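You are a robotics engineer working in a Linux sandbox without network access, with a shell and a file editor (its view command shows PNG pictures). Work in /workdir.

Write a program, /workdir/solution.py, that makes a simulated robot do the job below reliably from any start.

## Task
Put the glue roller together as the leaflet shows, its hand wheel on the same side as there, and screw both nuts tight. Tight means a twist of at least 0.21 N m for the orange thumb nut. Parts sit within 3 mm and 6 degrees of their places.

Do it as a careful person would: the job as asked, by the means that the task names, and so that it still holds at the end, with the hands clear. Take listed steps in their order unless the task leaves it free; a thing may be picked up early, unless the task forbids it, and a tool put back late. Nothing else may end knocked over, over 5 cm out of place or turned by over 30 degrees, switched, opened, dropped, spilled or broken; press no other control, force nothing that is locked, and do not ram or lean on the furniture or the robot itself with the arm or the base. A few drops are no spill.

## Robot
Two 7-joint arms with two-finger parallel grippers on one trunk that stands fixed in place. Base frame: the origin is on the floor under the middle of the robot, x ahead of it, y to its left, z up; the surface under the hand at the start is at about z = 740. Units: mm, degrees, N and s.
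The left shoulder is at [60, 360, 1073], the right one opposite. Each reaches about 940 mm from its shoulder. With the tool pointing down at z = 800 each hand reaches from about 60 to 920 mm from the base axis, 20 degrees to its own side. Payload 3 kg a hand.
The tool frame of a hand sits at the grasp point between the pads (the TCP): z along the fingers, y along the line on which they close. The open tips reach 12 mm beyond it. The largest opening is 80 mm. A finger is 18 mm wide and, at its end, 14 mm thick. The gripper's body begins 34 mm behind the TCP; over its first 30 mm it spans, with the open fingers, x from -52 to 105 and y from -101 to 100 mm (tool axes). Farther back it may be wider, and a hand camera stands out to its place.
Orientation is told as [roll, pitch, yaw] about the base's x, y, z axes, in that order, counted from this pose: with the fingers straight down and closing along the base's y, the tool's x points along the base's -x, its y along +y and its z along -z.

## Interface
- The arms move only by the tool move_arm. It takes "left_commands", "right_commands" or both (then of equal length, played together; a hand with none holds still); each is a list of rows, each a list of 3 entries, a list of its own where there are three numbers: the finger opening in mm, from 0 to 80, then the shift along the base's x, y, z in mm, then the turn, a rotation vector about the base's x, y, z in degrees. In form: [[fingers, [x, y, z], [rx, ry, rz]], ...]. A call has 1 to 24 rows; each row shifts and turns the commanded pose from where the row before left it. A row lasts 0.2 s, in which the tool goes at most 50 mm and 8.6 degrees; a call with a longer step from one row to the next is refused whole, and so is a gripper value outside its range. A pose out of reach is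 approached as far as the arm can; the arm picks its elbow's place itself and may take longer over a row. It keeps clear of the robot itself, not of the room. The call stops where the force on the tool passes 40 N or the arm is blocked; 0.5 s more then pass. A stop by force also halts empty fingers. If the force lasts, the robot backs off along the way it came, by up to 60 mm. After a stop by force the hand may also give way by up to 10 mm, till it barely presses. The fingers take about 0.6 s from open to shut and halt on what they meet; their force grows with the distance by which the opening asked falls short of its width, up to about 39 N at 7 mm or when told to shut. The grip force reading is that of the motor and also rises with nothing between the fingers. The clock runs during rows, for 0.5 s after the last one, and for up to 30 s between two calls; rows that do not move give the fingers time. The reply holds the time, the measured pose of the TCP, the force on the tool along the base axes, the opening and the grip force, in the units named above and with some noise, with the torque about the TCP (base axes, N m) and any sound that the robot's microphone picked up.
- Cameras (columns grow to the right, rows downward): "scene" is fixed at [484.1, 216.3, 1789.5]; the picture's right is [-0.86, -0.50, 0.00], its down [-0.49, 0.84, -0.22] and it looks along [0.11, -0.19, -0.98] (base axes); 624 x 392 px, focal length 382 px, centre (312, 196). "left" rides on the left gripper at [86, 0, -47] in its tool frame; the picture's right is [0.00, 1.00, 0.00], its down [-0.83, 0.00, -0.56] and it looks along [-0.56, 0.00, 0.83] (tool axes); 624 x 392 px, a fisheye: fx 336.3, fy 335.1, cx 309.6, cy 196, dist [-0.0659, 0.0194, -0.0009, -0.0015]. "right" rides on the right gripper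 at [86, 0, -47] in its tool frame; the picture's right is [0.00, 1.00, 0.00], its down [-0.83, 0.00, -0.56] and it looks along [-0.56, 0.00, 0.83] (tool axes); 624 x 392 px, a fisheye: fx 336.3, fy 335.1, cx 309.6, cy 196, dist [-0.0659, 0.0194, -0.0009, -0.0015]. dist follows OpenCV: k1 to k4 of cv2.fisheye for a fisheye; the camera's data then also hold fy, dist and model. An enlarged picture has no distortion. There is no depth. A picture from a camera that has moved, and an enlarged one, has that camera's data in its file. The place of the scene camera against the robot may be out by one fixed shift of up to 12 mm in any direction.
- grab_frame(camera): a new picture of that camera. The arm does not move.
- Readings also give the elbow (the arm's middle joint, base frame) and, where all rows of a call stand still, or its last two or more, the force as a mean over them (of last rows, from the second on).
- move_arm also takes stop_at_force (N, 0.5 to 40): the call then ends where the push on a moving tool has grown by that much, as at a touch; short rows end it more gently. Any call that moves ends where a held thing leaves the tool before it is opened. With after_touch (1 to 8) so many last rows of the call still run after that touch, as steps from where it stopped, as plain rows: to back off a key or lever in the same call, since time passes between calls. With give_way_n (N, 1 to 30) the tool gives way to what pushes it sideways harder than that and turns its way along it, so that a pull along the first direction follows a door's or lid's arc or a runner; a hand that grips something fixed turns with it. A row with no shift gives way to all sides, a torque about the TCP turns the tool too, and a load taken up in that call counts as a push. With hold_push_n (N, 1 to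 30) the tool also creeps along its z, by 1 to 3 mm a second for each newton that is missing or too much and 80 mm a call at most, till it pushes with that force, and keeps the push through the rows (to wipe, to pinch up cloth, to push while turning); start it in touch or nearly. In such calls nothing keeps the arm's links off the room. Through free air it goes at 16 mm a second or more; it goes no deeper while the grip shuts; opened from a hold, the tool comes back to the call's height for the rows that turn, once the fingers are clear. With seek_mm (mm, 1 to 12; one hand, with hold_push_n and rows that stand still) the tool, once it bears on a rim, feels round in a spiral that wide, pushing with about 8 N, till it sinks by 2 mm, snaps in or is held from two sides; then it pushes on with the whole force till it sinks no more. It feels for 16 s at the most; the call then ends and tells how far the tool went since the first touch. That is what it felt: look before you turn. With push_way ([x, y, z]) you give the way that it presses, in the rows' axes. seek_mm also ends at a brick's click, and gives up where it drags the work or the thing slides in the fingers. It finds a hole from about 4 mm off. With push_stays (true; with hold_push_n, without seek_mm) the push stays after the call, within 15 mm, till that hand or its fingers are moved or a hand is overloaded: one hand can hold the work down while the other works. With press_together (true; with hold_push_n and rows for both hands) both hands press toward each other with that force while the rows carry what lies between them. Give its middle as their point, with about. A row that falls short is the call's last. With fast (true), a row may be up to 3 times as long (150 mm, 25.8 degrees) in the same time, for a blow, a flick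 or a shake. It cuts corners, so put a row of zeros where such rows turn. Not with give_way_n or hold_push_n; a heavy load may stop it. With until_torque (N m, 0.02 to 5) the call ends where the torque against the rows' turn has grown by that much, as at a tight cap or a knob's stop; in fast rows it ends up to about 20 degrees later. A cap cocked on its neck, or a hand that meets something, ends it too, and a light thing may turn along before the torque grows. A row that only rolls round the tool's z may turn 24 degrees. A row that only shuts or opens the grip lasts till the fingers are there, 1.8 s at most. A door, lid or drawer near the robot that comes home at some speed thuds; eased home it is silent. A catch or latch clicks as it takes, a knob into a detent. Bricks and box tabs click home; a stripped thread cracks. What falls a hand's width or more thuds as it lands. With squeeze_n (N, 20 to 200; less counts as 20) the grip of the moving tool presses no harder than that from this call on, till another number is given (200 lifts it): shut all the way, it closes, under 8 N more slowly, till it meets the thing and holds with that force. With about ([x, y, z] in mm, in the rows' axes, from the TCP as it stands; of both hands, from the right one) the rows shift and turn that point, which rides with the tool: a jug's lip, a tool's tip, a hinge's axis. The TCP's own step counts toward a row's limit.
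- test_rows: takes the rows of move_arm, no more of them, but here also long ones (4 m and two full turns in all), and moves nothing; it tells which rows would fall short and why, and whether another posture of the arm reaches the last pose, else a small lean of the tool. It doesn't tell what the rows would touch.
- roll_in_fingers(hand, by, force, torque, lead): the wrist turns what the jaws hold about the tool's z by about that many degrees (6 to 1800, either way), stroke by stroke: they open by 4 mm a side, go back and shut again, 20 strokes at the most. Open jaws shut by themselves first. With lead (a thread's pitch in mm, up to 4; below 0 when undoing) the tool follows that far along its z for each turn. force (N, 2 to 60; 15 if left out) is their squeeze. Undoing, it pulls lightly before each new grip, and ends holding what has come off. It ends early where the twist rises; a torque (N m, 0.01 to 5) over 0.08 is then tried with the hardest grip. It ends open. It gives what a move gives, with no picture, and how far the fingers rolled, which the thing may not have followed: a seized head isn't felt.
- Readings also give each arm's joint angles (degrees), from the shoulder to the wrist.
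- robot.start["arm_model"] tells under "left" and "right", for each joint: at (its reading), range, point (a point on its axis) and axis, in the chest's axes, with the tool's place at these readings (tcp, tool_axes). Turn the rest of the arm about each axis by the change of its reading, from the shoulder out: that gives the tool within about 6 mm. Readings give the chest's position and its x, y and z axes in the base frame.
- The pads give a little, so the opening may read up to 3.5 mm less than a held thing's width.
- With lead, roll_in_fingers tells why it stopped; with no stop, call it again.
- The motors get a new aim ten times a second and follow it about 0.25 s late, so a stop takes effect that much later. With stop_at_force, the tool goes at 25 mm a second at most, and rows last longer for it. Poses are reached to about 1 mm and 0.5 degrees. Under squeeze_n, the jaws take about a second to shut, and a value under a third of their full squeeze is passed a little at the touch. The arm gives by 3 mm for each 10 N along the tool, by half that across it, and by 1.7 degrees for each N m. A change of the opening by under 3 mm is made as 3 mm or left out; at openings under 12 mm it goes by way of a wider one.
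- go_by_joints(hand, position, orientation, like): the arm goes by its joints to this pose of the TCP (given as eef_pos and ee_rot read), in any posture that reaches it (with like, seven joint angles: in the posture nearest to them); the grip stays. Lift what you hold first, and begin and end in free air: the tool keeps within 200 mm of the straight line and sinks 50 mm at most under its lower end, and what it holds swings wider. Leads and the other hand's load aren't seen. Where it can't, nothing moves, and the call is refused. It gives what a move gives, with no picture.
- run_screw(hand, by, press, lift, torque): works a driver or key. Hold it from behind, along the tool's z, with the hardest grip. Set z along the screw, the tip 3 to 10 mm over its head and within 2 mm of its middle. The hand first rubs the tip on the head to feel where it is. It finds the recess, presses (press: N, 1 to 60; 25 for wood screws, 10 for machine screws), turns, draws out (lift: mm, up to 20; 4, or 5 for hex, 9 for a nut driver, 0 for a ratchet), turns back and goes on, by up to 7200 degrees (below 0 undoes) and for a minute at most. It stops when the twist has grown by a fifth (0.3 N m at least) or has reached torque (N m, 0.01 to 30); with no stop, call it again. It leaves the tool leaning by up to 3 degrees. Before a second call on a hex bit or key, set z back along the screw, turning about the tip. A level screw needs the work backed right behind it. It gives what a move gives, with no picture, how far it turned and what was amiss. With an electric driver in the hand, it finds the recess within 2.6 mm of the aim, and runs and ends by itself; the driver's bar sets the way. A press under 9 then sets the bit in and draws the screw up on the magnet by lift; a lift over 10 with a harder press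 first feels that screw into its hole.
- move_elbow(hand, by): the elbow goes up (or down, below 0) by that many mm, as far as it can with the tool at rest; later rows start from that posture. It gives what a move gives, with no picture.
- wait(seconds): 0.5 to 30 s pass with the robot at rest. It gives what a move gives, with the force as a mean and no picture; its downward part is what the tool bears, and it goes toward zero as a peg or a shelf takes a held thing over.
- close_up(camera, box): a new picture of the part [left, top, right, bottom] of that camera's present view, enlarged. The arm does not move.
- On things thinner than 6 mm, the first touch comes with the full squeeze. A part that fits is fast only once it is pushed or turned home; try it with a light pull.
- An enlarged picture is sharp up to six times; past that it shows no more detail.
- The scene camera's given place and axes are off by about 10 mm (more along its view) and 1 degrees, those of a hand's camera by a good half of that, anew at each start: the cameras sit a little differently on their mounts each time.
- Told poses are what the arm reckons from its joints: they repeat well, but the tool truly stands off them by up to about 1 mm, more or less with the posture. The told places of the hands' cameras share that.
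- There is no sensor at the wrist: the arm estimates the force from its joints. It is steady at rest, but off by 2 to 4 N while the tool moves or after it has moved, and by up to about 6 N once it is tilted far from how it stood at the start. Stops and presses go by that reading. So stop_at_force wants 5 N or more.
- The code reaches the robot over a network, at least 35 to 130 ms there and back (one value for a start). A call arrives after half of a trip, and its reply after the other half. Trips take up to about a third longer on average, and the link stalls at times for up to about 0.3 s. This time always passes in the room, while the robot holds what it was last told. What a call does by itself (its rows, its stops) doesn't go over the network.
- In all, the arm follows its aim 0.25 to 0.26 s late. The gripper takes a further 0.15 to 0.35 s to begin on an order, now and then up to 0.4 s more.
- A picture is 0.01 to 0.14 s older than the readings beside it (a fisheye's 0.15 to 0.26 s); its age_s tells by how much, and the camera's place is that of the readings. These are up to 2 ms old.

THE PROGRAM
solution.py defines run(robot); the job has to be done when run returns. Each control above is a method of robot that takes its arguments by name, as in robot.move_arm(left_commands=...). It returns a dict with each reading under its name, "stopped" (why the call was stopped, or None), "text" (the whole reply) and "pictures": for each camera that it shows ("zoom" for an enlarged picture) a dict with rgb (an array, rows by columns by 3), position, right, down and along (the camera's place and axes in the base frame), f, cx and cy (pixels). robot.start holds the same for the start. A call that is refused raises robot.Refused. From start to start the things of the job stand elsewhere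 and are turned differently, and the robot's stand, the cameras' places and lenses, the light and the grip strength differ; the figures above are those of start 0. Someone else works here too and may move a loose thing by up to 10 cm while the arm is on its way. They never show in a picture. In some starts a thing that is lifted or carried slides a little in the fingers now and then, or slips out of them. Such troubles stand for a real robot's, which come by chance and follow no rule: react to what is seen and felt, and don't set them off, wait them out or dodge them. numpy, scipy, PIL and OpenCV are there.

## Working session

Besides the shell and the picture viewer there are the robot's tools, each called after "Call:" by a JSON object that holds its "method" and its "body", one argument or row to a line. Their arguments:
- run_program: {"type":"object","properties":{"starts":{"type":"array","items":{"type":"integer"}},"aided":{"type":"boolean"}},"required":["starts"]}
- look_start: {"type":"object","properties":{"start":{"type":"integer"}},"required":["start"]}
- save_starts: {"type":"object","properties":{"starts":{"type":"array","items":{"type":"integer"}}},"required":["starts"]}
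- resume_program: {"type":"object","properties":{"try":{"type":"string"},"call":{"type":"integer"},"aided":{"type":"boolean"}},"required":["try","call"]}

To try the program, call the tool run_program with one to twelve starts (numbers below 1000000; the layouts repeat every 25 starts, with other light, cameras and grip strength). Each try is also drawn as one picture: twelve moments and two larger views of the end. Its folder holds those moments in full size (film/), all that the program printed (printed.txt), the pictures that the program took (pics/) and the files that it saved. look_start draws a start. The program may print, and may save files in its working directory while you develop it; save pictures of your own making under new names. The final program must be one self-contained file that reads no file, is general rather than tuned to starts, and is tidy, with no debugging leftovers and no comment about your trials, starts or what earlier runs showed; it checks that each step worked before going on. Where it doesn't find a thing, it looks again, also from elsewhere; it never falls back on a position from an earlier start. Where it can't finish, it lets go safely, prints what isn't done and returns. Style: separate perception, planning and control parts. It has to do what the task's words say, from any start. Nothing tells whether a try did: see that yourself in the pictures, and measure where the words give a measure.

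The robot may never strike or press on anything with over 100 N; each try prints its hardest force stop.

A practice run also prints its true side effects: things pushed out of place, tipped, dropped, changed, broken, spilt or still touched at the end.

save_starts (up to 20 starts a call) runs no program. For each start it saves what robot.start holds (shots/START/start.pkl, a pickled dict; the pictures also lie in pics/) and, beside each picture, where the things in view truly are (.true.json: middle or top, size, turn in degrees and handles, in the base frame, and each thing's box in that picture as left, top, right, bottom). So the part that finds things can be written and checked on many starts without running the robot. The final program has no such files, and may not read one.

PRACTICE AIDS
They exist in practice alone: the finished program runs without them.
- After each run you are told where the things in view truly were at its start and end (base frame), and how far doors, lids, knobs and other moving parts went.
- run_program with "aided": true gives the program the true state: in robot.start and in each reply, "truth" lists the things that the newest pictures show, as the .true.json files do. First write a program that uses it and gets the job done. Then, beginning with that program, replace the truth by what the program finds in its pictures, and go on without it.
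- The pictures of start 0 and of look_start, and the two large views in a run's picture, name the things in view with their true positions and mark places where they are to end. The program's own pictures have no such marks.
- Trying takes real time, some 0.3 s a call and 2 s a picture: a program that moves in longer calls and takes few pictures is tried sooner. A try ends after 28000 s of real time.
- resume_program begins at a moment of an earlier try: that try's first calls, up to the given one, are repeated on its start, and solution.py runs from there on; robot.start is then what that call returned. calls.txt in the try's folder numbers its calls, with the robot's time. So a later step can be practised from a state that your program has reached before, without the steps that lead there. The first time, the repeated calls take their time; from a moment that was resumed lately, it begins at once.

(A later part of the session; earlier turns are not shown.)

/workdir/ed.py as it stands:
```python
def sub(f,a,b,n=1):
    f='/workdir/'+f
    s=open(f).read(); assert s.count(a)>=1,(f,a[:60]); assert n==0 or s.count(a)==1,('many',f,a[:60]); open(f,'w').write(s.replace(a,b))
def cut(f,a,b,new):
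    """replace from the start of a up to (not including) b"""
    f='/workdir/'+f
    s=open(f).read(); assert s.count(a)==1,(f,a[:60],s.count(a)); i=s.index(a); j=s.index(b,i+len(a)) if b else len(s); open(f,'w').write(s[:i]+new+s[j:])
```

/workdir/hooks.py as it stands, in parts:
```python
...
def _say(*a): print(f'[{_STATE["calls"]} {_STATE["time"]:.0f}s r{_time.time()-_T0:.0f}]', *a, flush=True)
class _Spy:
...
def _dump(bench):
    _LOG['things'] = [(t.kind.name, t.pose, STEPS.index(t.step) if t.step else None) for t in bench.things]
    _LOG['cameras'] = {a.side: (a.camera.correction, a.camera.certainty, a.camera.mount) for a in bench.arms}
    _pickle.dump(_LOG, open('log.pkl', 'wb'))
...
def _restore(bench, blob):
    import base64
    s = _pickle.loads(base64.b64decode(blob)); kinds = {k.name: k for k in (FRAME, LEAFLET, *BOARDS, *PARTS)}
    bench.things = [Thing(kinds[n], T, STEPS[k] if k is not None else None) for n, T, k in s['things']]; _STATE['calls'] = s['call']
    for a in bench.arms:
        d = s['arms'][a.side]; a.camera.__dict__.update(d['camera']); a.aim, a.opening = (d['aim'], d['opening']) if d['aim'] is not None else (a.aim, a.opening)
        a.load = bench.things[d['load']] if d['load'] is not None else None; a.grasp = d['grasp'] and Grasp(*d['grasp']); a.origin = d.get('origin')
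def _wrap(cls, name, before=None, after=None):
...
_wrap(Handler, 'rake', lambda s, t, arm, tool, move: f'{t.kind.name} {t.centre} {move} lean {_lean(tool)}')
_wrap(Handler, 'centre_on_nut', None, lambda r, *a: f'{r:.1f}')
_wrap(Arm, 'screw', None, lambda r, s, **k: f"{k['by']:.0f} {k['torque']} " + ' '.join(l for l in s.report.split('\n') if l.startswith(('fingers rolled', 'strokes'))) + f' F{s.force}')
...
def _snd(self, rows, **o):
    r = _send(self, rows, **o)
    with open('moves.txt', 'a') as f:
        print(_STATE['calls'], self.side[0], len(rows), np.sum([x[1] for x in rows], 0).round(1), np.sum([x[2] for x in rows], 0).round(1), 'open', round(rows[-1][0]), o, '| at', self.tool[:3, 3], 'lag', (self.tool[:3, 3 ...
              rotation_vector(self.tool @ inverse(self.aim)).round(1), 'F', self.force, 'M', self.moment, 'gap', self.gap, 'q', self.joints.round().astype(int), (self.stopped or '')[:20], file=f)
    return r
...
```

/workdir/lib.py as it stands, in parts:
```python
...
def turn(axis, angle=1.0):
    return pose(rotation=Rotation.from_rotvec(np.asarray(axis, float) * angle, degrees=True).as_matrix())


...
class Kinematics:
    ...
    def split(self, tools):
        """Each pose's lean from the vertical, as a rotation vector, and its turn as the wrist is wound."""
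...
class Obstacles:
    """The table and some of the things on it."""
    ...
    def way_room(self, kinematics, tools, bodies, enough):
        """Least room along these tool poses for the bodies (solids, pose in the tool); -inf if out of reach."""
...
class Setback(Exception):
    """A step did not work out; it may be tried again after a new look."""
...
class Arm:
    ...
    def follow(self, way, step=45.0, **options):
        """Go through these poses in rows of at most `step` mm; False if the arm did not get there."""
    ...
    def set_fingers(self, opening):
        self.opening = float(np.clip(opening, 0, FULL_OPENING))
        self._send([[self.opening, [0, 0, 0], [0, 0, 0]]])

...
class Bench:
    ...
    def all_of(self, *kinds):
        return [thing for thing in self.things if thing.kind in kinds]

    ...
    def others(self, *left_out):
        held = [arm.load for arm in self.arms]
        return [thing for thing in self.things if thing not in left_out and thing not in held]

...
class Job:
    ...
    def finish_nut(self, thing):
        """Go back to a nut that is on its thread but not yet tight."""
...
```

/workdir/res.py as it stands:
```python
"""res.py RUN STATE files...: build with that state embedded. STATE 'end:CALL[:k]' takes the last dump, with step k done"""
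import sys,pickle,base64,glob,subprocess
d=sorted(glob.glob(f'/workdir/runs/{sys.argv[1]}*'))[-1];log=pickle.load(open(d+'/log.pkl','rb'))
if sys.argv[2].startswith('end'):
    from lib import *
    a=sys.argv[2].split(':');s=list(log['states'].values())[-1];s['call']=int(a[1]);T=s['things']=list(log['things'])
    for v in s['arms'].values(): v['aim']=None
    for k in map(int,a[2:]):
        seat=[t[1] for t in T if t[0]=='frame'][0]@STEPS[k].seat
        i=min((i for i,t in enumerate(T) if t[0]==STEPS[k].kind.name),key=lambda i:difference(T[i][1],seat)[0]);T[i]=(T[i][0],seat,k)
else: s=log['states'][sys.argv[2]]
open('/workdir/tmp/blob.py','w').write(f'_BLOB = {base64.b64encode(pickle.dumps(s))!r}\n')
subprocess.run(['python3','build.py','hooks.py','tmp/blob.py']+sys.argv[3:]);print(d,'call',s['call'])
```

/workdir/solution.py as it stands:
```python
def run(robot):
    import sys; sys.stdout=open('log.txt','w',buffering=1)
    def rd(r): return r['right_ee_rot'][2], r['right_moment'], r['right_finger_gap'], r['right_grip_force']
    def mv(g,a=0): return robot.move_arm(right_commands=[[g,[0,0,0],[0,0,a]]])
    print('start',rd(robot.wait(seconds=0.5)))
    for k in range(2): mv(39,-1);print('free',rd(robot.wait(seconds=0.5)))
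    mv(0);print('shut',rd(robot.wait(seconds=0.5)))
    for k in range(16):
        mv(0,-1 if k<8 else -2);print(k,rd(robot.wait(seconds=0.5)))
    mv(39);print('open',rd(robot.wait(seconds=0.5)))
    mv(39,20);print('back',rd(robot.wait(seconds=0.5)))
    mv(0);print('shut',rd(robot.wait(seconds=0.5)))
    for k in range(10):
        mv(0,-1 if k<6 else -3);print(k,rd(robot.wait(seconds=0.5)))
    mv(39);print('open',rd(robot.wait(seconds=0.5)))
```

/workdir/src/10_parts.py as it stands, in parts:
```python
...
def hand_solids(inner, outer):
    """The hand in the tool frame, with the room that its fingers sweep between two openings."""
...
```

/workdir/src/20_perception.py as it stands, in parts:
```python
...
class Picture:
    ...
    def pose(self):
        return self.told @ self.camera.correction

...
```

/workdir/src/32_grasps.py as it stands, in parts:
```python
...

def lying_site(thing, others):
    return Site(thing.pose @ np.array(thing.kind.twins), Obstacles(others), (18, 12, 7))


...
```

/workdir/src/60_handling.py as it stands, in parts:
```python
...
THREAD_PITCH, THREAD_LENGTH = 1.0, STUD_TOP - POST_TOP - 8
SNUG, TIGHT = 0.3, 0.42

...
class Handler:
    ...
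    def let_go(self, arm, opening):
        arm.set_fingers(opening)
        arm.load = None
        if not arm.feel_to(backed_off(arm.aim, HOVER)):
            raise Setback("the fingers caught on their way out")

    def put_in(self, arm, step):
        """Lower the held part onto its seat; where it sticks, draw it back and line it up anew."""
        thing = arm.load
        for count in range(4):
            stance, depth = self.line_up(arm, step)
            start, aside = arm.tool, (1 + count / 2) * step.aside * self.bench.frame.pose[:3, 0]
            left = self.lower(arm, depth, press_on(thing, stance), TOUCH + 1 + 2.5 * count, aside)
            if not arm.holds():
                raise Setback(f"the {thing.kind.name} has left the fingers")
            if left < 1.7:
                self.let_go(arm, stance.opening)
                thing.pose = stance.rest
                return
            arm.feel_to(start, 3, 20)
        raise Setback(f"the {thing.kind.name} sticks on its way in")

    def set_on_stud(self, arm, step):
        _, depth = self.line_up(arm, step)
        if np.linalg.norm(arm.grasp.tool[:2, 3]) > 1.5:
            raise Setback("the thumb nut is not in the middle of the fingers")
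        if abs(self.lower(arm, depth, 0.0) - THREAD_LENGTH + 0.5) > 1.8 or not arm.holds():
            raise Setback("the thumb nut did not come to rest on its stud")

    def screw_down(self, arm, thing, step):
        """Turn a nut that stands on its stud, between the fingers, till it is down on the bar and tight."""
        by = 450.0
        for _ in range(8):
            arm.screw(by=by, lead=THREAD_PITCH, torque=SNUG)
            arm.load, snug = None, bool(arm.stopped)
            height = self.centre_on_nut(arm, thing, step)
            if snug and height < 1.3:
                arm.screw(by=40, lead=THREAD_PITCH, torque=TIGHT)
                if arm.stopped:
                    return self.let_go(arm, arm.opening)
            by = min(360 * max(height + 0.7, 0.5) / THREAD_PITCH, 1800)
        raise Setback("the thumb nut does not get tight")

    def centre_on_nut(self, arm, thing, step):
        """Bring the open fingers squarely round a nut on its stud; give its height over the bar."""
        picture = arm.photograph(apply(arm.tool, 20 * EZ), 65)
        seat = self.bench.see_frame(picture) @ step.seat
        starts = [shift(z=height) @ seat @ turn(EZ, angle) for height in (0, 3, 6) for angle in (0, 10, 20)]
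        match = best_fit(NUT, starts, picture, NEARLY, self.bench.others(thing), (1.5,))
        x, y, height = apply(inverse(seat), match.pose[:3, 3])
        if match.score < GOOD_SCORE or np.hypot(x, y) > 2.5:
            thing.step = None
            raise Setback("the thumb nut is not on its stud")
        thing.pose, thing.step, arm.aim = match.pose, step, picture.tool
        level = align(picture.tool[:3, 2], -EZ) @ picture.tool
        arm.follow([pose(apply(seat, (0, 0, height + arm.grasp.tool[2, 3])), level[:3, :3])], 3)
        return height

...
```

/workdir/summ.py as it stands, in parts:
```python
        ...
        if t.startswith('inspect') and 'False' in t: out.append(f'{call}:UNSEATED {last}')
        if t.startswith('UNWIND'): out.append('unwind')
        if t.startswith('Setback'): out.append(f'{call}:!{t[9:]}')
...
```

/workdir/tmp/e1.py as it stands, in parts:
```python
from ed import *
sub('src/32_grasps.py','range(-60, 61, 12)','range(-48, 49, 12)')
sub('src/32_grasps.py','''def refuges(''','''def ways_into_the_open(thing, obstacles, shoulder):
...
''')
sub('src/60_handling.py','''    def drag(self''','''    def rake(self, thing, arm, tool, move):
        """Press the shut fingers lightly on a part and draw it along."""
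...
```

```bash
cd /workdir && cat > tmp/ex_twist.py <<'E'
import numpy as np
def run(robot):
    import sys; sys.stdout=open('log.txt','w',buffering=1)
    def rd(n=3,s=1.0):
        R=[robot.wait(seconds=s) for _ in range(n)];r=R[-1]
        return r['right_ee_rot'][2], [x['right_moment'][2] for x in R], round(np.mean([x['right_moment'][2] for x in R]),2), r['right_finger_gap']
    def mv(g,a=0):
        r=robot.move_arm(right_commands=[[g,[0,0,0],[0,0,a]]])
        t=[l for l in r['text'].split('\n') if 'sound' in l or 'crack' in l]
        if t: print(t)
    print('start',rd(6));print('long',rd(3,5))
    mv(39,-11);print('free',rd())
    mv(0);print('shut',rd())
    for k in range(10): mv(0,4);print('undo',rd())
    for k in range(30): mv(0,-4);print('do',rd())
    mv(39);print('open',rd())
E
cp tmp/ex_twist.py solution.py
```

```text
(no output)
```

Call:
{"method": "resume_program", "body": {
  "try": "029_start16",
  "call": 871
}}

```text
start 16: the program ran to its end; ended at 1984 s after 181 calls; force stops 0; side effects: none; picture: runs/031_start16/film.png
truly, at the start (base frame, mm): glue roller frame middle [774.0, -20.0, 804.0], turned -110.0 degrees; glue trough middle [567.0, 293.0, 762.0], turned 118.0 degrees; steel glue roller middle [798.0, 247.0, 778.0], turned -90.0 degrees; rubber pressure roller middle [710.0, 260.0, 772.0], turned -90.0 degrees; bronze bottom bearing middle [700.0, -228.0, 757.0], turned -87.0 degrees; tall nylon bearing middle [835.0, -187.0, 769.0], turned -129.0 degrees; blue cap bearing middle [796.0, -321.0, 757.0], turned -90.0 degrees; bridge bar middle [543.0, -312.0, 744.0], turned 60.0 degrees; bronze bottom bearing middle [854.0, -318.0, 753.0], turned 144.0 degrees; tall nylon bearing middle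 [829.0, -255.0, 769.0], turned -24.0 degrees; blue cap bearing middle [624.0, -342.0, 757.0], turned -147.0 degrees; bridge bar middle [713.0, -383.0, 752.0], turned -90.0 degrees; feed table middle [570.0, -194.0, 759.0], turned -41.0 degrees; orange thumb nut middle [643.0, -413.0, 756.0], turned 118.0 degrees; orange thumb nut middle [862.0, -374.0, 748.0], turned 52.0 degrees; roller board middle [708.0, 250.0, 761.0], turned -90.0 degrees
truly, at the end (base frame, mm): glue roller frame middle [670.0, -37.0, 804.0], turned 168.0 degrees; glue trough middle [666.0, -54.0, 765.0], turned 168.0 degrees; steel glue roller middle [654.0, -52.0, 792.0], turned 168.0 degrees; rubber pressure roller middle [666.0, -55.0, 835.0], turned 168.0 degrees; bronze bottom bearing middle [737.0, -70.0, 783.0], turned -12.0 degrees; tall nylon bearing middle [737.0, -70.0, 813.0], turned 168.0 degrees; blue cap bearing middle [596.0, -39.0, 844.0], turned 168.0 degrees; bridge bar middle [596.0, -40.0, 857.0], turned 168.0 degrees; bronze bottom bearing middle [596.0, -39.0, 783.0], turned 168.0 degrees; tall nylon bearing middle [596.0, -40.0, 813.0], turned -12.0 degrees; blue cap bearing middle [736.0, -70.0, 844.0], turned 167.0 degrees; bridge bar middle [737.0, -70.0, 857.0], turned -12.0 degrees; feed table middle [570.0, -194.0, 759.0], turned -41.0 degrees; orange thumb nut middle [733.0, -90.0, 869.0], turned 44.0 degrees; orange thumb nut middle [592.0, -60.0, 869.0], turned -4.0 degrees; bearing board middle [708.0, -290.0, 744.0], turned -90.0 degrees
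```

```bash
cd /workdir && cat runs/031_start16/log.txt
```

```text
start (11.5, [-0.13, -0.14, -0.13, -0.13, -0.14, -0.14], np.float64(-0.14), 42.8)
long (11.5, [-0.14, -0.15, -0.12], np.float64(-0.14), 42.8)
free (0.5, [-0.05, -0.05, -0.04], np.float64(-0.05), 38.9)
shut (0.5, [-0.05, 0.12, 0.02], np.float64(0.03), 27.2)
undo (4.3, [-0.17, -0.27, -0.06], np.float64(-0.17), 27.2)
undo (8.3, [-0.2, -0.18, -0.17], np.float64(-0.18), 27.2)
undo (12.2, [-0.25, -0.2, -0.14], np.float64(-0.2), 27.2)
undo (16.3, [-0.12, -0.08, -0.01], np.float64(-0.07), 27.2)
undo (20.4, [-0.03, -0.13, -0.16], np.float64(-0.11), 27.2)
undo (24.6, [-0.25, -0.23, -0.21], np.float64(-0.23), 27.2)
undo (28.4, [-0.21, -0.2, -0.2], np.float64(-0.2), 27.2)
undo (32.5, [-0.22, -0.25, -0.22], np.float64(-0.23), 27.2)
undo (36.4, [-0.19, -0.2, -0.2], np.float64(-0.2), 27.2)
undo (40.4, [-0.25, -0.28, -0.26], np.float64(-0.26), 27.2)
do (36.5, [-0.32, -0.33, -0.32], np.float64(-0.32), 27.2)
do (32.6, [-0.16, -0.15, -0.16], np.float64(-0.16), 27.2)
do (28.8, [-0.13, -0.14, -0.15], np.float64(-0.14), 27.2)
do (24.5, [-0.21, -0.19, -0.23], np.float64(-0.21), 27.2)
do (20.6, [-0.19, -0.18, -0.22], np.float64(-0.2), 27.2)
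do (16.7, [-0.18, -0.17, -0.19], np.float64(-0.18), 27.2)
do (12.7, [-0.07, -0.21, -0.09], np.float64(-0.12), 27.2)
do (8.8, [-0.2, -0.24, -0.19], np.float64(-0.21), 27.2)
do (4.9, [-0.12, -0.15, -0.4], np.float64(-0.22), 27.2)
do (0.7, [-0.06, -0.21, -0.13], np.float64(-0.13), 27.2)
do (-3.1, [-0.18, -0.05, -0.28], np.float64(-0.17), 27.2)
do (-7.4, [0.11, -0.02, -0.12], np.float64(-0.01), 27.2)
do (-11.2, [0.18, -0.02, -0.16], np.float64(0.0), 27.2)
do (-15.1, [0.18, 0.17, 0.12], np.float64(0.16), 27.2)
do (-19.2, [0.34, 0.17, 0.23], np.float64(0.25), 27.2)
do (-22.8, [0.32, 0.1, 0.22], np.float64(0.21), 27.2)
do (-26.9, [0.2, 0.22, 0.18], np.float64(0.2), 27.4)
do (-31.2, [0.22, -0.02, 0.1], np.float64(0.1), 27.9)
do (-34.9, [0.21, -0.02, 0.0], np.float64(0.06), 28.4)
do (-39.0, [0.09, -0.12, -0.13], np.float64(-0.05), 28.6)
do (-43.3, [-0.03, 0.05, -0.16], np.float64(-0.05), 29.0)
do (-47.5, [-0.23, -0.17, -0.42], np.float64(-0.27), 29.0)
do (-51.6, [-0.19, -0.28, -0.33], np.float64(-0.27), 29.0)
do (-55.5, [-0.19, -0.27, -0.46], np.float64(-0.31), 28.8)
do (-59.6, [-0.48, -0.5, -0.55], np.float64(-0.51), 28.4)
do (-64.0, [-0.37, -0.45, -0.4], np.float64(-0.41), 27.5)
do (-67.5, [-0.38, -0.29, -0.38], np.float64(-0.35), 27.2)
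do (-71.1, [0.1, -0.02, 0.14], np.float64(0.07), 27.2)
do (-74.9, [0.41, 0.14, 0.13], np.float64(0.23), 27.5)
do (-79.0, [0.28, 0.13, 0.21], np.float64(0.21), 28.1)
open (-78.9, [-0.05, -0.06, -0.06], np.float64(-0.06), 39.1)
```

```bash
cd /workdir && python3 - <<'E'
from ed import *
sub('src/60_handling.py','SNUG, TIGHT = 0.3, 0.42','SNUG, TIGHT = 0.3, 0.24\nRIDE_UP = 0.7')
cut('src/60_handling.py','''            arm.load, snug = None, bool(arm.stopped)''','''    def centre_on_nut(''','''            arm.load = None
            height = self.centre_on_nut(arm, thing, step)
            for _ in range(2 * (height < 1.3)):
                if (twist := self.tighten(arm, thing)) > TIGHT:
                    print(f"A thumb nut is tight: it bore {twist:.2f} N m.")
                    return self.let_go(arm, arm.opening)
            by = min(360 * max(height + 0.7, 0.5) / THREAD_PITCH, 1800)
        raise Setback("the thumb nut does not get tight")

    def tighten(self, arm, thing):
        """Turn a nut with the hardest grip till the pads, having lain flat on it, ride up its knurls.
        Give the twist that this took, or 0 if the nut turned freely all the way."""
        start, opening = arm.aim, arm.opening
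        stroke = plan_stroke(arm, Obstacles(self.bench.others(thing)))
        if not (stroke and arm.follow(stroke[:1])):
            raise Setback("the hand has no room to turn the thumb nut")
        arm.set_fingers(0)
        first_gap, gaps, loaded, ridden_up = arm.gap, [], [], False
        while len(gaps) + 1 < len(stroke) and not ridden_up and arm.follow([stroke[len(gaps) + 1]]):
            gaps.append(arm.gap)
            loaded.append(arm.moment[2])
            ridden_up = min(gaps) < first_gap + 0.1 and arm.gap > min(gaps) + RIDE_UP
        arm.set_fingers(opening)
        idle = []
        for tool in stroke[:len(gaps)][:-5:-1]:
            arm.follow([tool])
            idle.append(arm.moment[2])
        arm.follow([start])
        return np.mean(loaded[-4:]) - np.mean(idle) if ridden_up else 0.0

''')
sub('src/32_grasps.py','''def lying_site(thing, others):''','''def plan_stroke(arm, obstacles):
    """Poses for a clockwise turn of the hand, in small steps, that passes through its present pose."""
    for back in (50, 75, 25, 100, 0):
        stroke = [arm.aim @ turn(EZ, angle - back) for angle in range(0, 105, 5)]
        if obstacles.way_room(arm.kinematics, stroke[::2], [(hand_solids(28, 44), np.eye(4))], 2) > 0:
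            return stroke
    return None


def lying_site(thing, others):''')
sub('hooks.py','''_wrap(Handler, 'centre_on_nut',''','''_wrap(Handler, 'tighten', None, lambda r, *a: f'{r:.2f}')
_wrap(Handler, 'centre_on_nut',''')
sub('hooks.py',"""'M', self.moment, 'gap'""","""'M', self.moment, self.moment[2], 'gap'""")
sub('summ.py',"""        if t.startswith('UNWIND')""","""        if t.startswith('tighten'): out.append('T'+t[11:])
        if t.startswith('UNWIND')""")
E
cat > tmp/ex_t.py <<'E'
def run(robot):
    job = Job(_Spy(robot)); bench = job.bench
    _restore(bench, _BLOB)
    for nut in bench.all_of(NUT)[::-1]:
        _say('nut',nut.centre)
        if nut.step is STEPS[12]:
            arm=bench.arms[1];arm.aim=arm.tool;arm.opening=arm.gap
            for k in range(3): job.handler.tighten(arm,nut)
            job.handler.let_go(arm,arm.opening)
    job.finish_nut([n for n in bench.all_of(NUT) if n.step is STEPS[11]][0])
    _dump(bench)
E
./py res.py 029_start16 step12 tmp/ex_t.py
```

```text
/workdir/runs/029_start16 call 873
```

Call:
{"method": "resume_program", "body": {
  "try": "029_start16",
  "call": 871
}}

```text
start 16: the program ran to its end; ended at 1819 s after 87 calls; force stops 0; side effects: none; picture: runs/032_start16/film.png
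truly, at the start (base frame, mm): glue roller frame middle [774.0, -20.0, 804.0], turned -110.0 degrees; glue trough middle [567.0, 293.0, 762.0], turned 118.0 degrees; steel glue roller middle [798.0, 247.0, 778.0], turned -90.0 degrees; rubber pressure roller middle [710.0, 260.0, 772.0], turned -90.0 degrees; bronze bottom bearing middle [700.0, -228.0, 757.0], turned -87.0 degrees; tall nylon bearing middle [835.0, -187.0, 769.0], turned -129.0 degrees; blue cap bearing middle [796.0, -321.0, 757.0], turned -90.0 degrees; bridge bar middle [543.0, -312.0, 744.0], turned 60.0 degrees; bronze bottom bearing middle [854.0, -318.0, 753.0], turned 144.0 degrees; tall nylon bearing middle [829.0, -255.0, 769.0], turned -24.0 degrees; blue cap bearing middle [624.0, -342.0, 757.0], turned -147.0 degrees; bridge bar middle [713.0, -383.0, 752.0], turned -90.0 degrees; feed table middle [570.0, -194.0, 759.0], turned -41.0 degrees; orange thumb nut middle [643.0, -413.0, 756.0], turned 118.0 degrees; orange thumb nut middle [862.0, -374.0, 748.0], turned 52.0 degrees; roller board middle [708.0, 250.0, 761.0], turned -90.0 degrees
truly, at the end (base frame, mm): glue roller frame middle [670.0, -37.0, 804.0], turned 168.0 degrees; glue trough middle [666.0, -54.0, 765.0], turned 167.0 degrees; steel glue roller middle [653.0, -52.0, 792.0], turned 168.0 degrees; rubber pressure roller middle [666.0, -55.0, 835.0], turned 168.0 degrees; bronze bottom bearing middle [737.0, -70.0, 783.0], turned -12.0 degrees; tall nylon bearing middle [737.0, -71.0, 813.0], turned 168.0 degrees; blue cap bearing middle [596.0, -40.0, 844.0], turned 168.0 degrees; bridge bar middle [596.0, -40.0, 857.0], turned 167.0 degrees; bronze bottom bearing middle [596.0, -39.0, 783.0], turned 168.0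 degrees; tall nylon bearing middle [595.0, -40.0, 813.0], turned -12.0 degrees; blue cap bearing middle [736.0, -70.0, 844.0], turned 167.0 degrees; bridge bar middle [737.0, -70.0, 857.0], turned -12.0 degrees; feed table middle [570.0, -194.0, 759.0], turned -41.0 degrees; orange thumb nut middle [732.0, -90.0, 869.0], turned 19.0 degrees; orange thumb nut middle [592.0, -60.0, 869.0], turned -4.0 degrees; bearing board middle [708.0, -290.0, 744.0], turned -90.0 degrees
```

```bash
cd /workdir && cat runs/032_start16/log.txt | cut -c1-200; sed -E 's/\{.*\| at.*F \[[^]]*\] M \[[^]]*\]//' runs/032_start16/moves.txt | cut -c1-120
```

```text
[873 0s r11] nut [592.1 -60.3 869.7]
[891 1740s r27] tighten -> 0.60
[909 1756s r43] tighten -> 0.34
[928 1773s r62] tighten -> 0.40
[930 1776s r63] nut [733.1 -90.2 870. ]
[930 1776s r63] take thumb nut [733.1 -90.2 870. ] right w29 tcp[ 0.   0.  18.3] lean 0 open 47 cost 1.4+0.4
[934 1780s r65]   best thumb nut p[0] 0.82 seen 1.00 tint 1.00 [732.9 -90.9 861.6] [ 0.  -0.2 28.4] n1 moved [-0.6 -0.5  0.1] [ 0.2 -0.3 -4.9]
[938 1786s r68] take -> gap 27.9 F[ 0.6 -0.3  0.8] M[ 0.  -0.3 -0.3] tcp[ 0.1  0.4 18.2]
[939 1798s r80] STOPPED roll_in_fingers the twist at the wrist rose to the torque asked for
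[939 1798s r80] screw -> 450 0.3 fingers rolled: 2.0 strokes: 2 F[-0.8 -1.   0. ]
[941 1800s r81]   best frame p[1] 0.62 seen 0.18 tint 0.75 [667.3 -55.  739.9] [ -0.1   0.  167.6] n1 moved [ 0.2  0.4 -0.1] [-0.1  0.  -0.2]
[941 1800s r81]   best thumb nut p[1] 0.76 seen 1.00 tint 1.00 [732.8 -90.7 861.3] [  0.2  -0.  177.5] n9 moved [0.4 0.1 0.6] [ 0.3 -0.   9.8]
[942 1801s r82] centre_on_nut -> 0.6
[958 1816s r95] tighten -> 0.70
A thumb nut is tight: it bore 0.70 N m.
874 r 7 [0. 0. 0.] [-0.2 -0.1 50. ] open 43  -0.18 gap 42.8 q [ 21  26   9 114  -6  41 -28] 
875 r 1 [0 0 0] [0 0 0] open 0  -0.09 gap 28.8 q [ 21  26   9 114  -6  41 -28] 
876 r 1 [0. 0. 0.] [ 0.  0. -5.] open 0  0.02 gap 28.4 q [ 22  26   8 114  -6  41 -24] 
877 r 1 [0. 0. 0.] [ 0.  0. -5.] open 0  -0.06 gap 27.7 q [ 22  26   7 114  -5  41 -19] 
878 r 1 [0. 0. 0.] [ 0.  0. -5.] open 0  0.02 gap 27.2 q [ 23  26   7 114  -4  41 -14] 
879 r 1 [0. 0. 0.] [ 0.  0. -5.] open 0  0.44 gap 27.2 q [ 24  26   6 114  -4  41 -10] 
880 r 1 [0. 0. 0.] [ 0.  0. -5.] open 0  0.22 gap 27.2 q [ 25  26   5 114  -3  41  -6] 
881 r 1 [0. 0. 0.] [ 0.  0. -5.] open 0  0.34 gap 27.2 q [ 25  26   4 114  -3  41  -1] 
882 r 1 [0. 0. 0.] [ 0.  0. -5.] open 0  0.29 gap 27.2 q [ 26  26   3 114  -2  41   3] 
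883 r 1 [0. 0. 0.] [ 0.  0. -5.] open 0  0.63 gap 27.2 q [ 27  26   3 114  -2  40   8] 
884 r 1 [0. 0. 0.] [ 0.  0. -5.] open 0  0.23 gap 27.5 q [ 28  25   2 114  -1  40  12] 
885 r 1 [0. 0. 0.] [ 0.  0. -5.] open 0  0.31 gap 28.3 q [ 29  25   1 114  -1  40  17] 
886 r 1 [0 0 0] [0 0 0] open 43  -0.22 gap 43.2 q [ 29  25   1 114   0  40  18] 
887 r 1 [0. 0. 0.] [-0. -0.  5.] open 43  -0.28 gap 43.2 q [ 28  25   2 114  -1  40  14] 
888 r 1 [0. 0. 0.] [-0. -0.  5.] open 43  -0.26 gap 43.2 q [ 27  25   2 114  -2  40   9] 
889 r 1 [0. 0. 0.] [-0. -0.  5.] open 43  -0.24 gap 43.2 q [ 26  26   3 114  -2  40   4] 
890 r 1 [0. 0. 0.] [-0. -0.  5.] open 43  -0.17 gap 43.2 q [ 25  26   4 114  -3  40   0] 
891 r 3 [0. 0. 0.] [  0.1   0.1 -20. ] open 43  -0.13 gap 43.2 q [ 28  25   1 114  -1  40  19] 
892 r 7 [0. 0. 0.] [-0.2 -0.1 50. ] open 43  -0.07 gap 43.2 q [ 20  26  10 114  -7  41 -28] 
893 r 1 [0 0 0] [0 0 0] open 0  -0.09 gap 27.5 q [ 20  26  10 114  -7  41 -28] 
894 r 1 [0. 0. 0.] [ 0.  0. -5.] open 0  0.48 gap 28.3 q [ 21  26   9 114  -6  41 -24] 
895 r 1 [0. 0. 0.] [ 0.  0. -5.] open 0  0.15 gap 28.6 q [ 22  26   8 114  -6  41 -19] 
896 r 1 [0. 0. 0.] [ 0.  0. -5.] open 0  0.26 gap 29.0 q [ 22  26   7 114  -5  41 -15] 
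897 r 1 [0. 0. 0.] [ 0.  0. -5.] open 0  0.09 gap 29.0 q [ 23  26   7 114  -4  41 -10] 
898 r 1 [0. 0. 0.] [ 0.  0. -5.] open 0  -0.2 gap 28.8 q [ 24  26   6 114  -4  41  -5] 
899 r 1 [0. 0. 0.] [ 0.  0. -5.] open 0  -0.29 gap 28.4 q [ 25  26   5 114  -3  41   0] 
900 r 1 [0. 0. 0.] [ 0.  0. -5.] open 0  -0.29 gap 27.7 q [ 26  26   4 114  -3  41   5] 
901 r 1 [0. 0. 0.] [ 0.  0. -5.] open 0  0.14 gap 27.2 q [ 26  26   3 114  -2  41   9] 
902 r 1 [0. 0. 0.] [ 0.  0. -5.] open 0  0.68 gap 27.2 q [ 27  26   2 114  -2  41  13] 
903 r 1 [0. 0. 0.] [ 0.  0. -5.] open 0  0.38 gap 28.1 q [ 28  26   2 114  -1  41  18] 
904 r 1 [0 0 0] [0 0 0] open 43  -0.14 gap 43.0 q [ 28  26   2 114  -1  41  18] 
905 r 1 [0. 0. 0.] [-0. -0.  5.] open 43  -0.07 gap 43.0 q [ 27  26   2 114  -2  41  14] 
906 r 1 [0. 0. 0.] [-0. -0.  5.] open 43  -0.12 gap 43.0 q [ 26  26   3 114  -2  41  10] 
907 r 1 [0. 0. 0.] [-0. -0.  5.] open 43  -0.12 gap 43.0 q [ 26  26   4 114  -3  41   5] 
908 r 1 [0. 0. 0.] [-0. -0.  5.] open 43  -0.14 gap 43.0 q [ 25  26   5 114  -3  41   0] 
909 r 3 [0. 0. 0.] [  0.1   0.1 -20. ] open 43  -0.11 gap 43.0 q [ 28  26   2 114  -1  41  19] 
910 r 7 [0. 0. 0.] [-0.2 -0.1 50. ] open 43  -0.29 gap 43.0 q [ 21  26   9 114  -6  41 -28] 
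911 r 1 [0 0 0] [0 0 0] open 0  -0.04 gap 27.4 q [ 21  26   9 114  -6  41 -28] 
912 r 1 [0. 0. 0.] [ 0.  0. -5.] open 0  0.48 gap 27.9 q [ 22  26   8 114  -6  41 -24] 
913 r 1 [0. 0. 0.] [ 0.  0. -5.] open 0  0.43 gap 28.6 q [ 22  26   7 114  -5  41 -20] 
914 r 1 [0. 0. 0.] [ 0.  0. -5.] open 0  0.31 gap 29.0 q [ 23  26   6 114  -4  41 -15] 
915 r 1 [0. 0. 0.] [ 0.  0. -5.] open 0  -0.02 gap 29.2 q [ 24  26   6 114  -4  41 -10] 
916 r 1 [0. 0. 0.] [ 0.  0. -5.] open 0  0.06 gap 29.0 q [ 25  25   5 114  -3  41  -5] 
917 r 1 [0. 0. 0.] [ 0.  0. -5.] open 0  -0.1 gap 28.6 q [ 26  25   4 114  -2  41  -1] 
918 r 1 [0. 0. 0.] [ 0.  0. -5.] open 0  -0.24 gap 28.1 q [ 26  25   3 114  -2  41   4] 
919 r 1 [0. 0. 0.] [ 0.  0. -5.] open 0  -0.45 gap 27.2 q [ 27  25   2 114  -2  41   9] 
920 r 1 [0. 0. 0.] [ 0.  0. -5.] open 0  0.3 gap 27.2 q [ 28  25   2 114  -1  41  13] 
921 r 1 [0. 0. 0.] [ 0.  0. -5.] open 0  0.49 gap 27.7 q [ 29  25   1 114   0  41  17] 
922 r 1 [0. 0. 0.] [ 0.  0. -5.] open 0  0.51 gap 28.4 q [ 30  25   0 114   0  41  22] 
923 r 1 [0 0 0] [0 0 0] open 43  -0.17 gap 42.5 q [ 30  25   0 114   0  41  23] 
924 r 1 [0. 0. 0.] [-0. -0.  5.] open 43  -0.14 gap 42.5 q [ 29  25   0 114   0  41  18] 
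925 r 1 [0. 0. 0.] [-0. -0.  5.] open 43  -0.24 gap 42.5 q [ 28  25   2 114  -1  41  14] 
926 r 1 [0. 0. 0.] [-0. -0.  5.] open 43  -0.19 gap 42.5 q [ 27  25   2 114  -2  41   9] 
927 r 1 [0. 0. 0.] [-0. -0.  5.] open 43  -0.19 gap 42.5 q [ 26  25   3 114  -2  41   5] 
928 r 2 [0. 0. 0.] [  0.1   0.  -15. ] open 43  -0.07 gap 42.5 q [ 29  25   1 114   0  41  19] 
929 r 1 [0 0 0] [0 0 0] open 43  -0.05 gap 42.5 q [ 29  25   1 114   0  41  18] 
930 r 8 [ 0.  -0.1 40. ] [ 0.  0. -0.] open 43  -0.05 gap 42.5 q [ 29  21   1 113   0  45  18] 
931 r 1 [0 0 0] [0 0 0] open 47  -0.02 gap 47.5 q [ 29  21   1 113   0  45  18] 
932 r 7 [140.  -30.8   0.7] [-0.3  0.2 21.9] open 47  -0.21 gap 47.5 q [ 20  41   3  81  -2  59 -10] 
935 r 3 [ -0.6  -0.2 -13.5] [ 0.2 -0.3 -4.7] open 47  -0.3 gap 47.5 q [20 41  2 82 -2 56 -6] 
936 r 5 [  0.   0. -21.] [0. 0. 0.] open 47  -0.09 gap 47.5 q [20 43  2 82 -2 54 -6] 
937 r 3 [ 0.  0. -4.] [0. 0. 0.] open 47  -0.19 gap 47.5 q [20 43  2 82 -2 54 -6] 
938 r 1 [0 0 0] [0 0 0] open 0  -0.34 gap 27.9 q [20 43  2 82 -2 54 -5] 
942 r 1 [ 0.4 -0.2 -2.1] [0.4 0.5 0. ] open 43  -0.19 gap 43.4 q [21 43  1 83 -1 54  2] 
943 r 7 [0. 0. 0.] [ 0. -0. 50.] open 43  -0.12 gap 43.4 q [ 14  44  10  82  -8  54 -44] 
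944 r 1 [0 0 0] [0 0 0] open 0  -0.22 gap 27.5 q [ 14  44  10  82  -8  54 -44] 
945 r 1 [0. 0. 0.] [ 0. -0. -5.] open 0  0.24 gap 27.2 q [ 15  44   9  82  -8  54 -40] 
946 r 1 [0. 0. 0.] [-0.  0. -5.] open 0  0.45 gap 27.2 q [ 15  44   8  82  -7  54 -36] 
947 r 1 [0. 0. 0.] [-0.  0. -5.] open 0  0.48 gap 27.2 q [ 16  44   8  82  -6  54 -31] 
948 r 1 [0. 0. 0.] [-0.  0. -5.] open 0  0.54 gap 27.2 q [ 17  44   7  82  -6  54 -26] 
949 r 1 [0. 0. 0.] [-0.  0. -5.] open 0  0.34 gap 27.2 q [ 17  44   6  83  -5  54 -22] 
950 r 1 [0. 0. 0.] [-0.  0. -5.] open 0  0.72 gap 27.2 q [ 18  44   5  83  -4  54 -18] 
951 r 1 [0. 0. 0.] [-0.  0. -5.] open 0  0.54 gap 27.7 q [ 19  43   4  83  -3  54 -13] 
952 r 1 [0. 0. 0.] [-0.  0. -5.] open 0  0.51 gap 28.4 q [19 44  3 82 -3 54 -8] 
953 r 1 [0 0 0] [0 0 0] open 43  -0.12 gap 43.4 q [20 44  3 82 -2 54 -7] 
954 r 1 [0. 0. 0.] [ 0. -0.  5.] open 43  -0.15 gap 43.4 q [ 19  44   4  82  -3  54 -12] 
955 r 1 [0. 0. 0.] [ 0. -0.  5.] open 43  -0.23 gap 43.4 q [ 18  44   5  82  -4  54 -16] 
956 r 1 [0. 0. 0.] [ 0. -0.  5.] open 43  -0.14 gap 43.4 q [ 18  44   6  82  -5  54 -21] 
957 r 1 [0. 0. 0.] [ 0. -0.  5.] open 43  -0.15 gap 43.4 q [ 17  44   6  82  -6  54 -25] 
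958 r 4 [0. 0. 0.] [ -0.   0. -30.] open 43  -0.31 gap 43.4 q [21 44  1 82 -1 54  2] 
959 r 1 [0 0 0] [0 0 0] open 43  -0.34 gap 43.4 q [21 44  1 82 -1 54  2] 
960 r 9 [ 0.  0. 40.] [ 0. -0. -0.] open 43  -0.14 gap 43.4 q [21 40  2 82 -1 58  2] 
```

```bash
cd /workdir && ls && wc -l src/*.py && ls runs | tail -20 && cat build.py && cat summ.py
```

```text
base.py
build.py
cmp.py
dev.py
dims.py
drops.py
ed.py
ex1.py
ex2.py
ex3.py
ex4.py
ex5.py
ex_job.py
ex_nut.py
ex_survey.py
ex_t.py
hooks.py
lib.py
meas.py
offline.py
pics
pr.sh
py
quick.py
res.py
runs
sh.py
sheet.py
shots
solution.py
src
start0
summ.py
tab.py
tmp
why.py
   280 src/00_geometry.py
   262 src/10_parts.py
   497 src/20_perception.py
   224 src/30_planning.py
   312 src/32_grasps.py
   116 src/34_drag.py
   116 src/40_control.py
   312 src/50_survey.py
   232 src/60_handling.py
   130 src/70_job.py
  2481 total
027_start1
027_start2
027_start4
027_start5
027_start6
028_start10
028_start11
028_start12
028_start7
028_start8
028_start9
029_start13
029_start14
029_start15
029_start16
029_start17
029_start18
030_start16
031_start16
032_start16
"""build.py [dev files...]: join src/*.py (and the dev files) into solution.py"""
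import glob,sys
text=''.join(open(f).read() for f in sorted(glob.glob('/workdir/src/*.py')))
open('/workdir/lib.py','w').write(text)
if sys.argv[1:]!=['lib']:
    for f in sys.argv[1:]: text+='\n\n'+open(f).read()
    open('/workdir/solution.py','w').write(text)
"""summ.py RUN : short account of each try of a run"""
import sys,glob,re
for d in sorted(glob.glob(f'/workdir/runs/{sys.argv[1]}*'),key=lambda d:int(d.split('start')[-1])):
    L=open(d+'/log.txt').read().split('\n');out=[];n=0;low={};last='';step='survey'
    for l in L:
        m=re.match(r'\[(\d+) (\d+)s r(\d+)\] +(.*)',l);t=m.group(4) if m else l.strip()
        if m: call,real=m.group(1),m.group(3)
        if t.startswith('STATE'): step=t[6:]
        if t.startswith('take ') and '->' not in t: last=t.split(' [')[0][5:]
        if t.startswith('misfit'): n+=1
        if t.startswith('line_up'):
            if n>4: out.append(f'{call}:lineup{n}({last})')
            n=0
        if b:=re.match(r'best (.*?) p\[(\d+)\] ([\d.]+)',t):
            if float(b.group(3))<0.55: low.setdefault(b.group(1),[]).append(f'p{b.group(2)}:{b.group(3)}')
        if b:=re.match(r'lower -> ([\d.]+) left ([-\d.]+)',t):
            if float(b.group(2))>1.7 and last!='thumb nut': out.append(f'{call}:stuck {last} {b.group(2)}/{b.group(1)}')
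        if t.startswith('put_down') and '->' not in t: out.append(f'{call}:down({last})')
        if t.startswith('drag ->'): out.append('drag')
        if t.startswith('inspect') and 'False' in t: out.append(f'{call}:UNSEATED {last}')
        if t.startswith('tighten'): out.append('T'+t[11:])
        if t.startswith('UNWIND'): out.append('unwind')
        if t.startswith('Setback'): out.append(f'{call}:!{t[9:]}')
        if 'Error' in t or 'Hopeless:' in t: out.append('!!'+t)
        if t.startswith('TEXT') or t.startswith('STOPPED') and 'touch' not in t and 'twist' not in t: out.append(f'{call}:{t[:110]}')
        if re.match(r'left \d',t): out.append(t)
    print(d.split('/')[-1],f'calls {call} real {real}',step,'|',' ; '.join(out),'| low',' '.join(f"{k} {','.join(v[:4])}" for k,v in low.items()))
```

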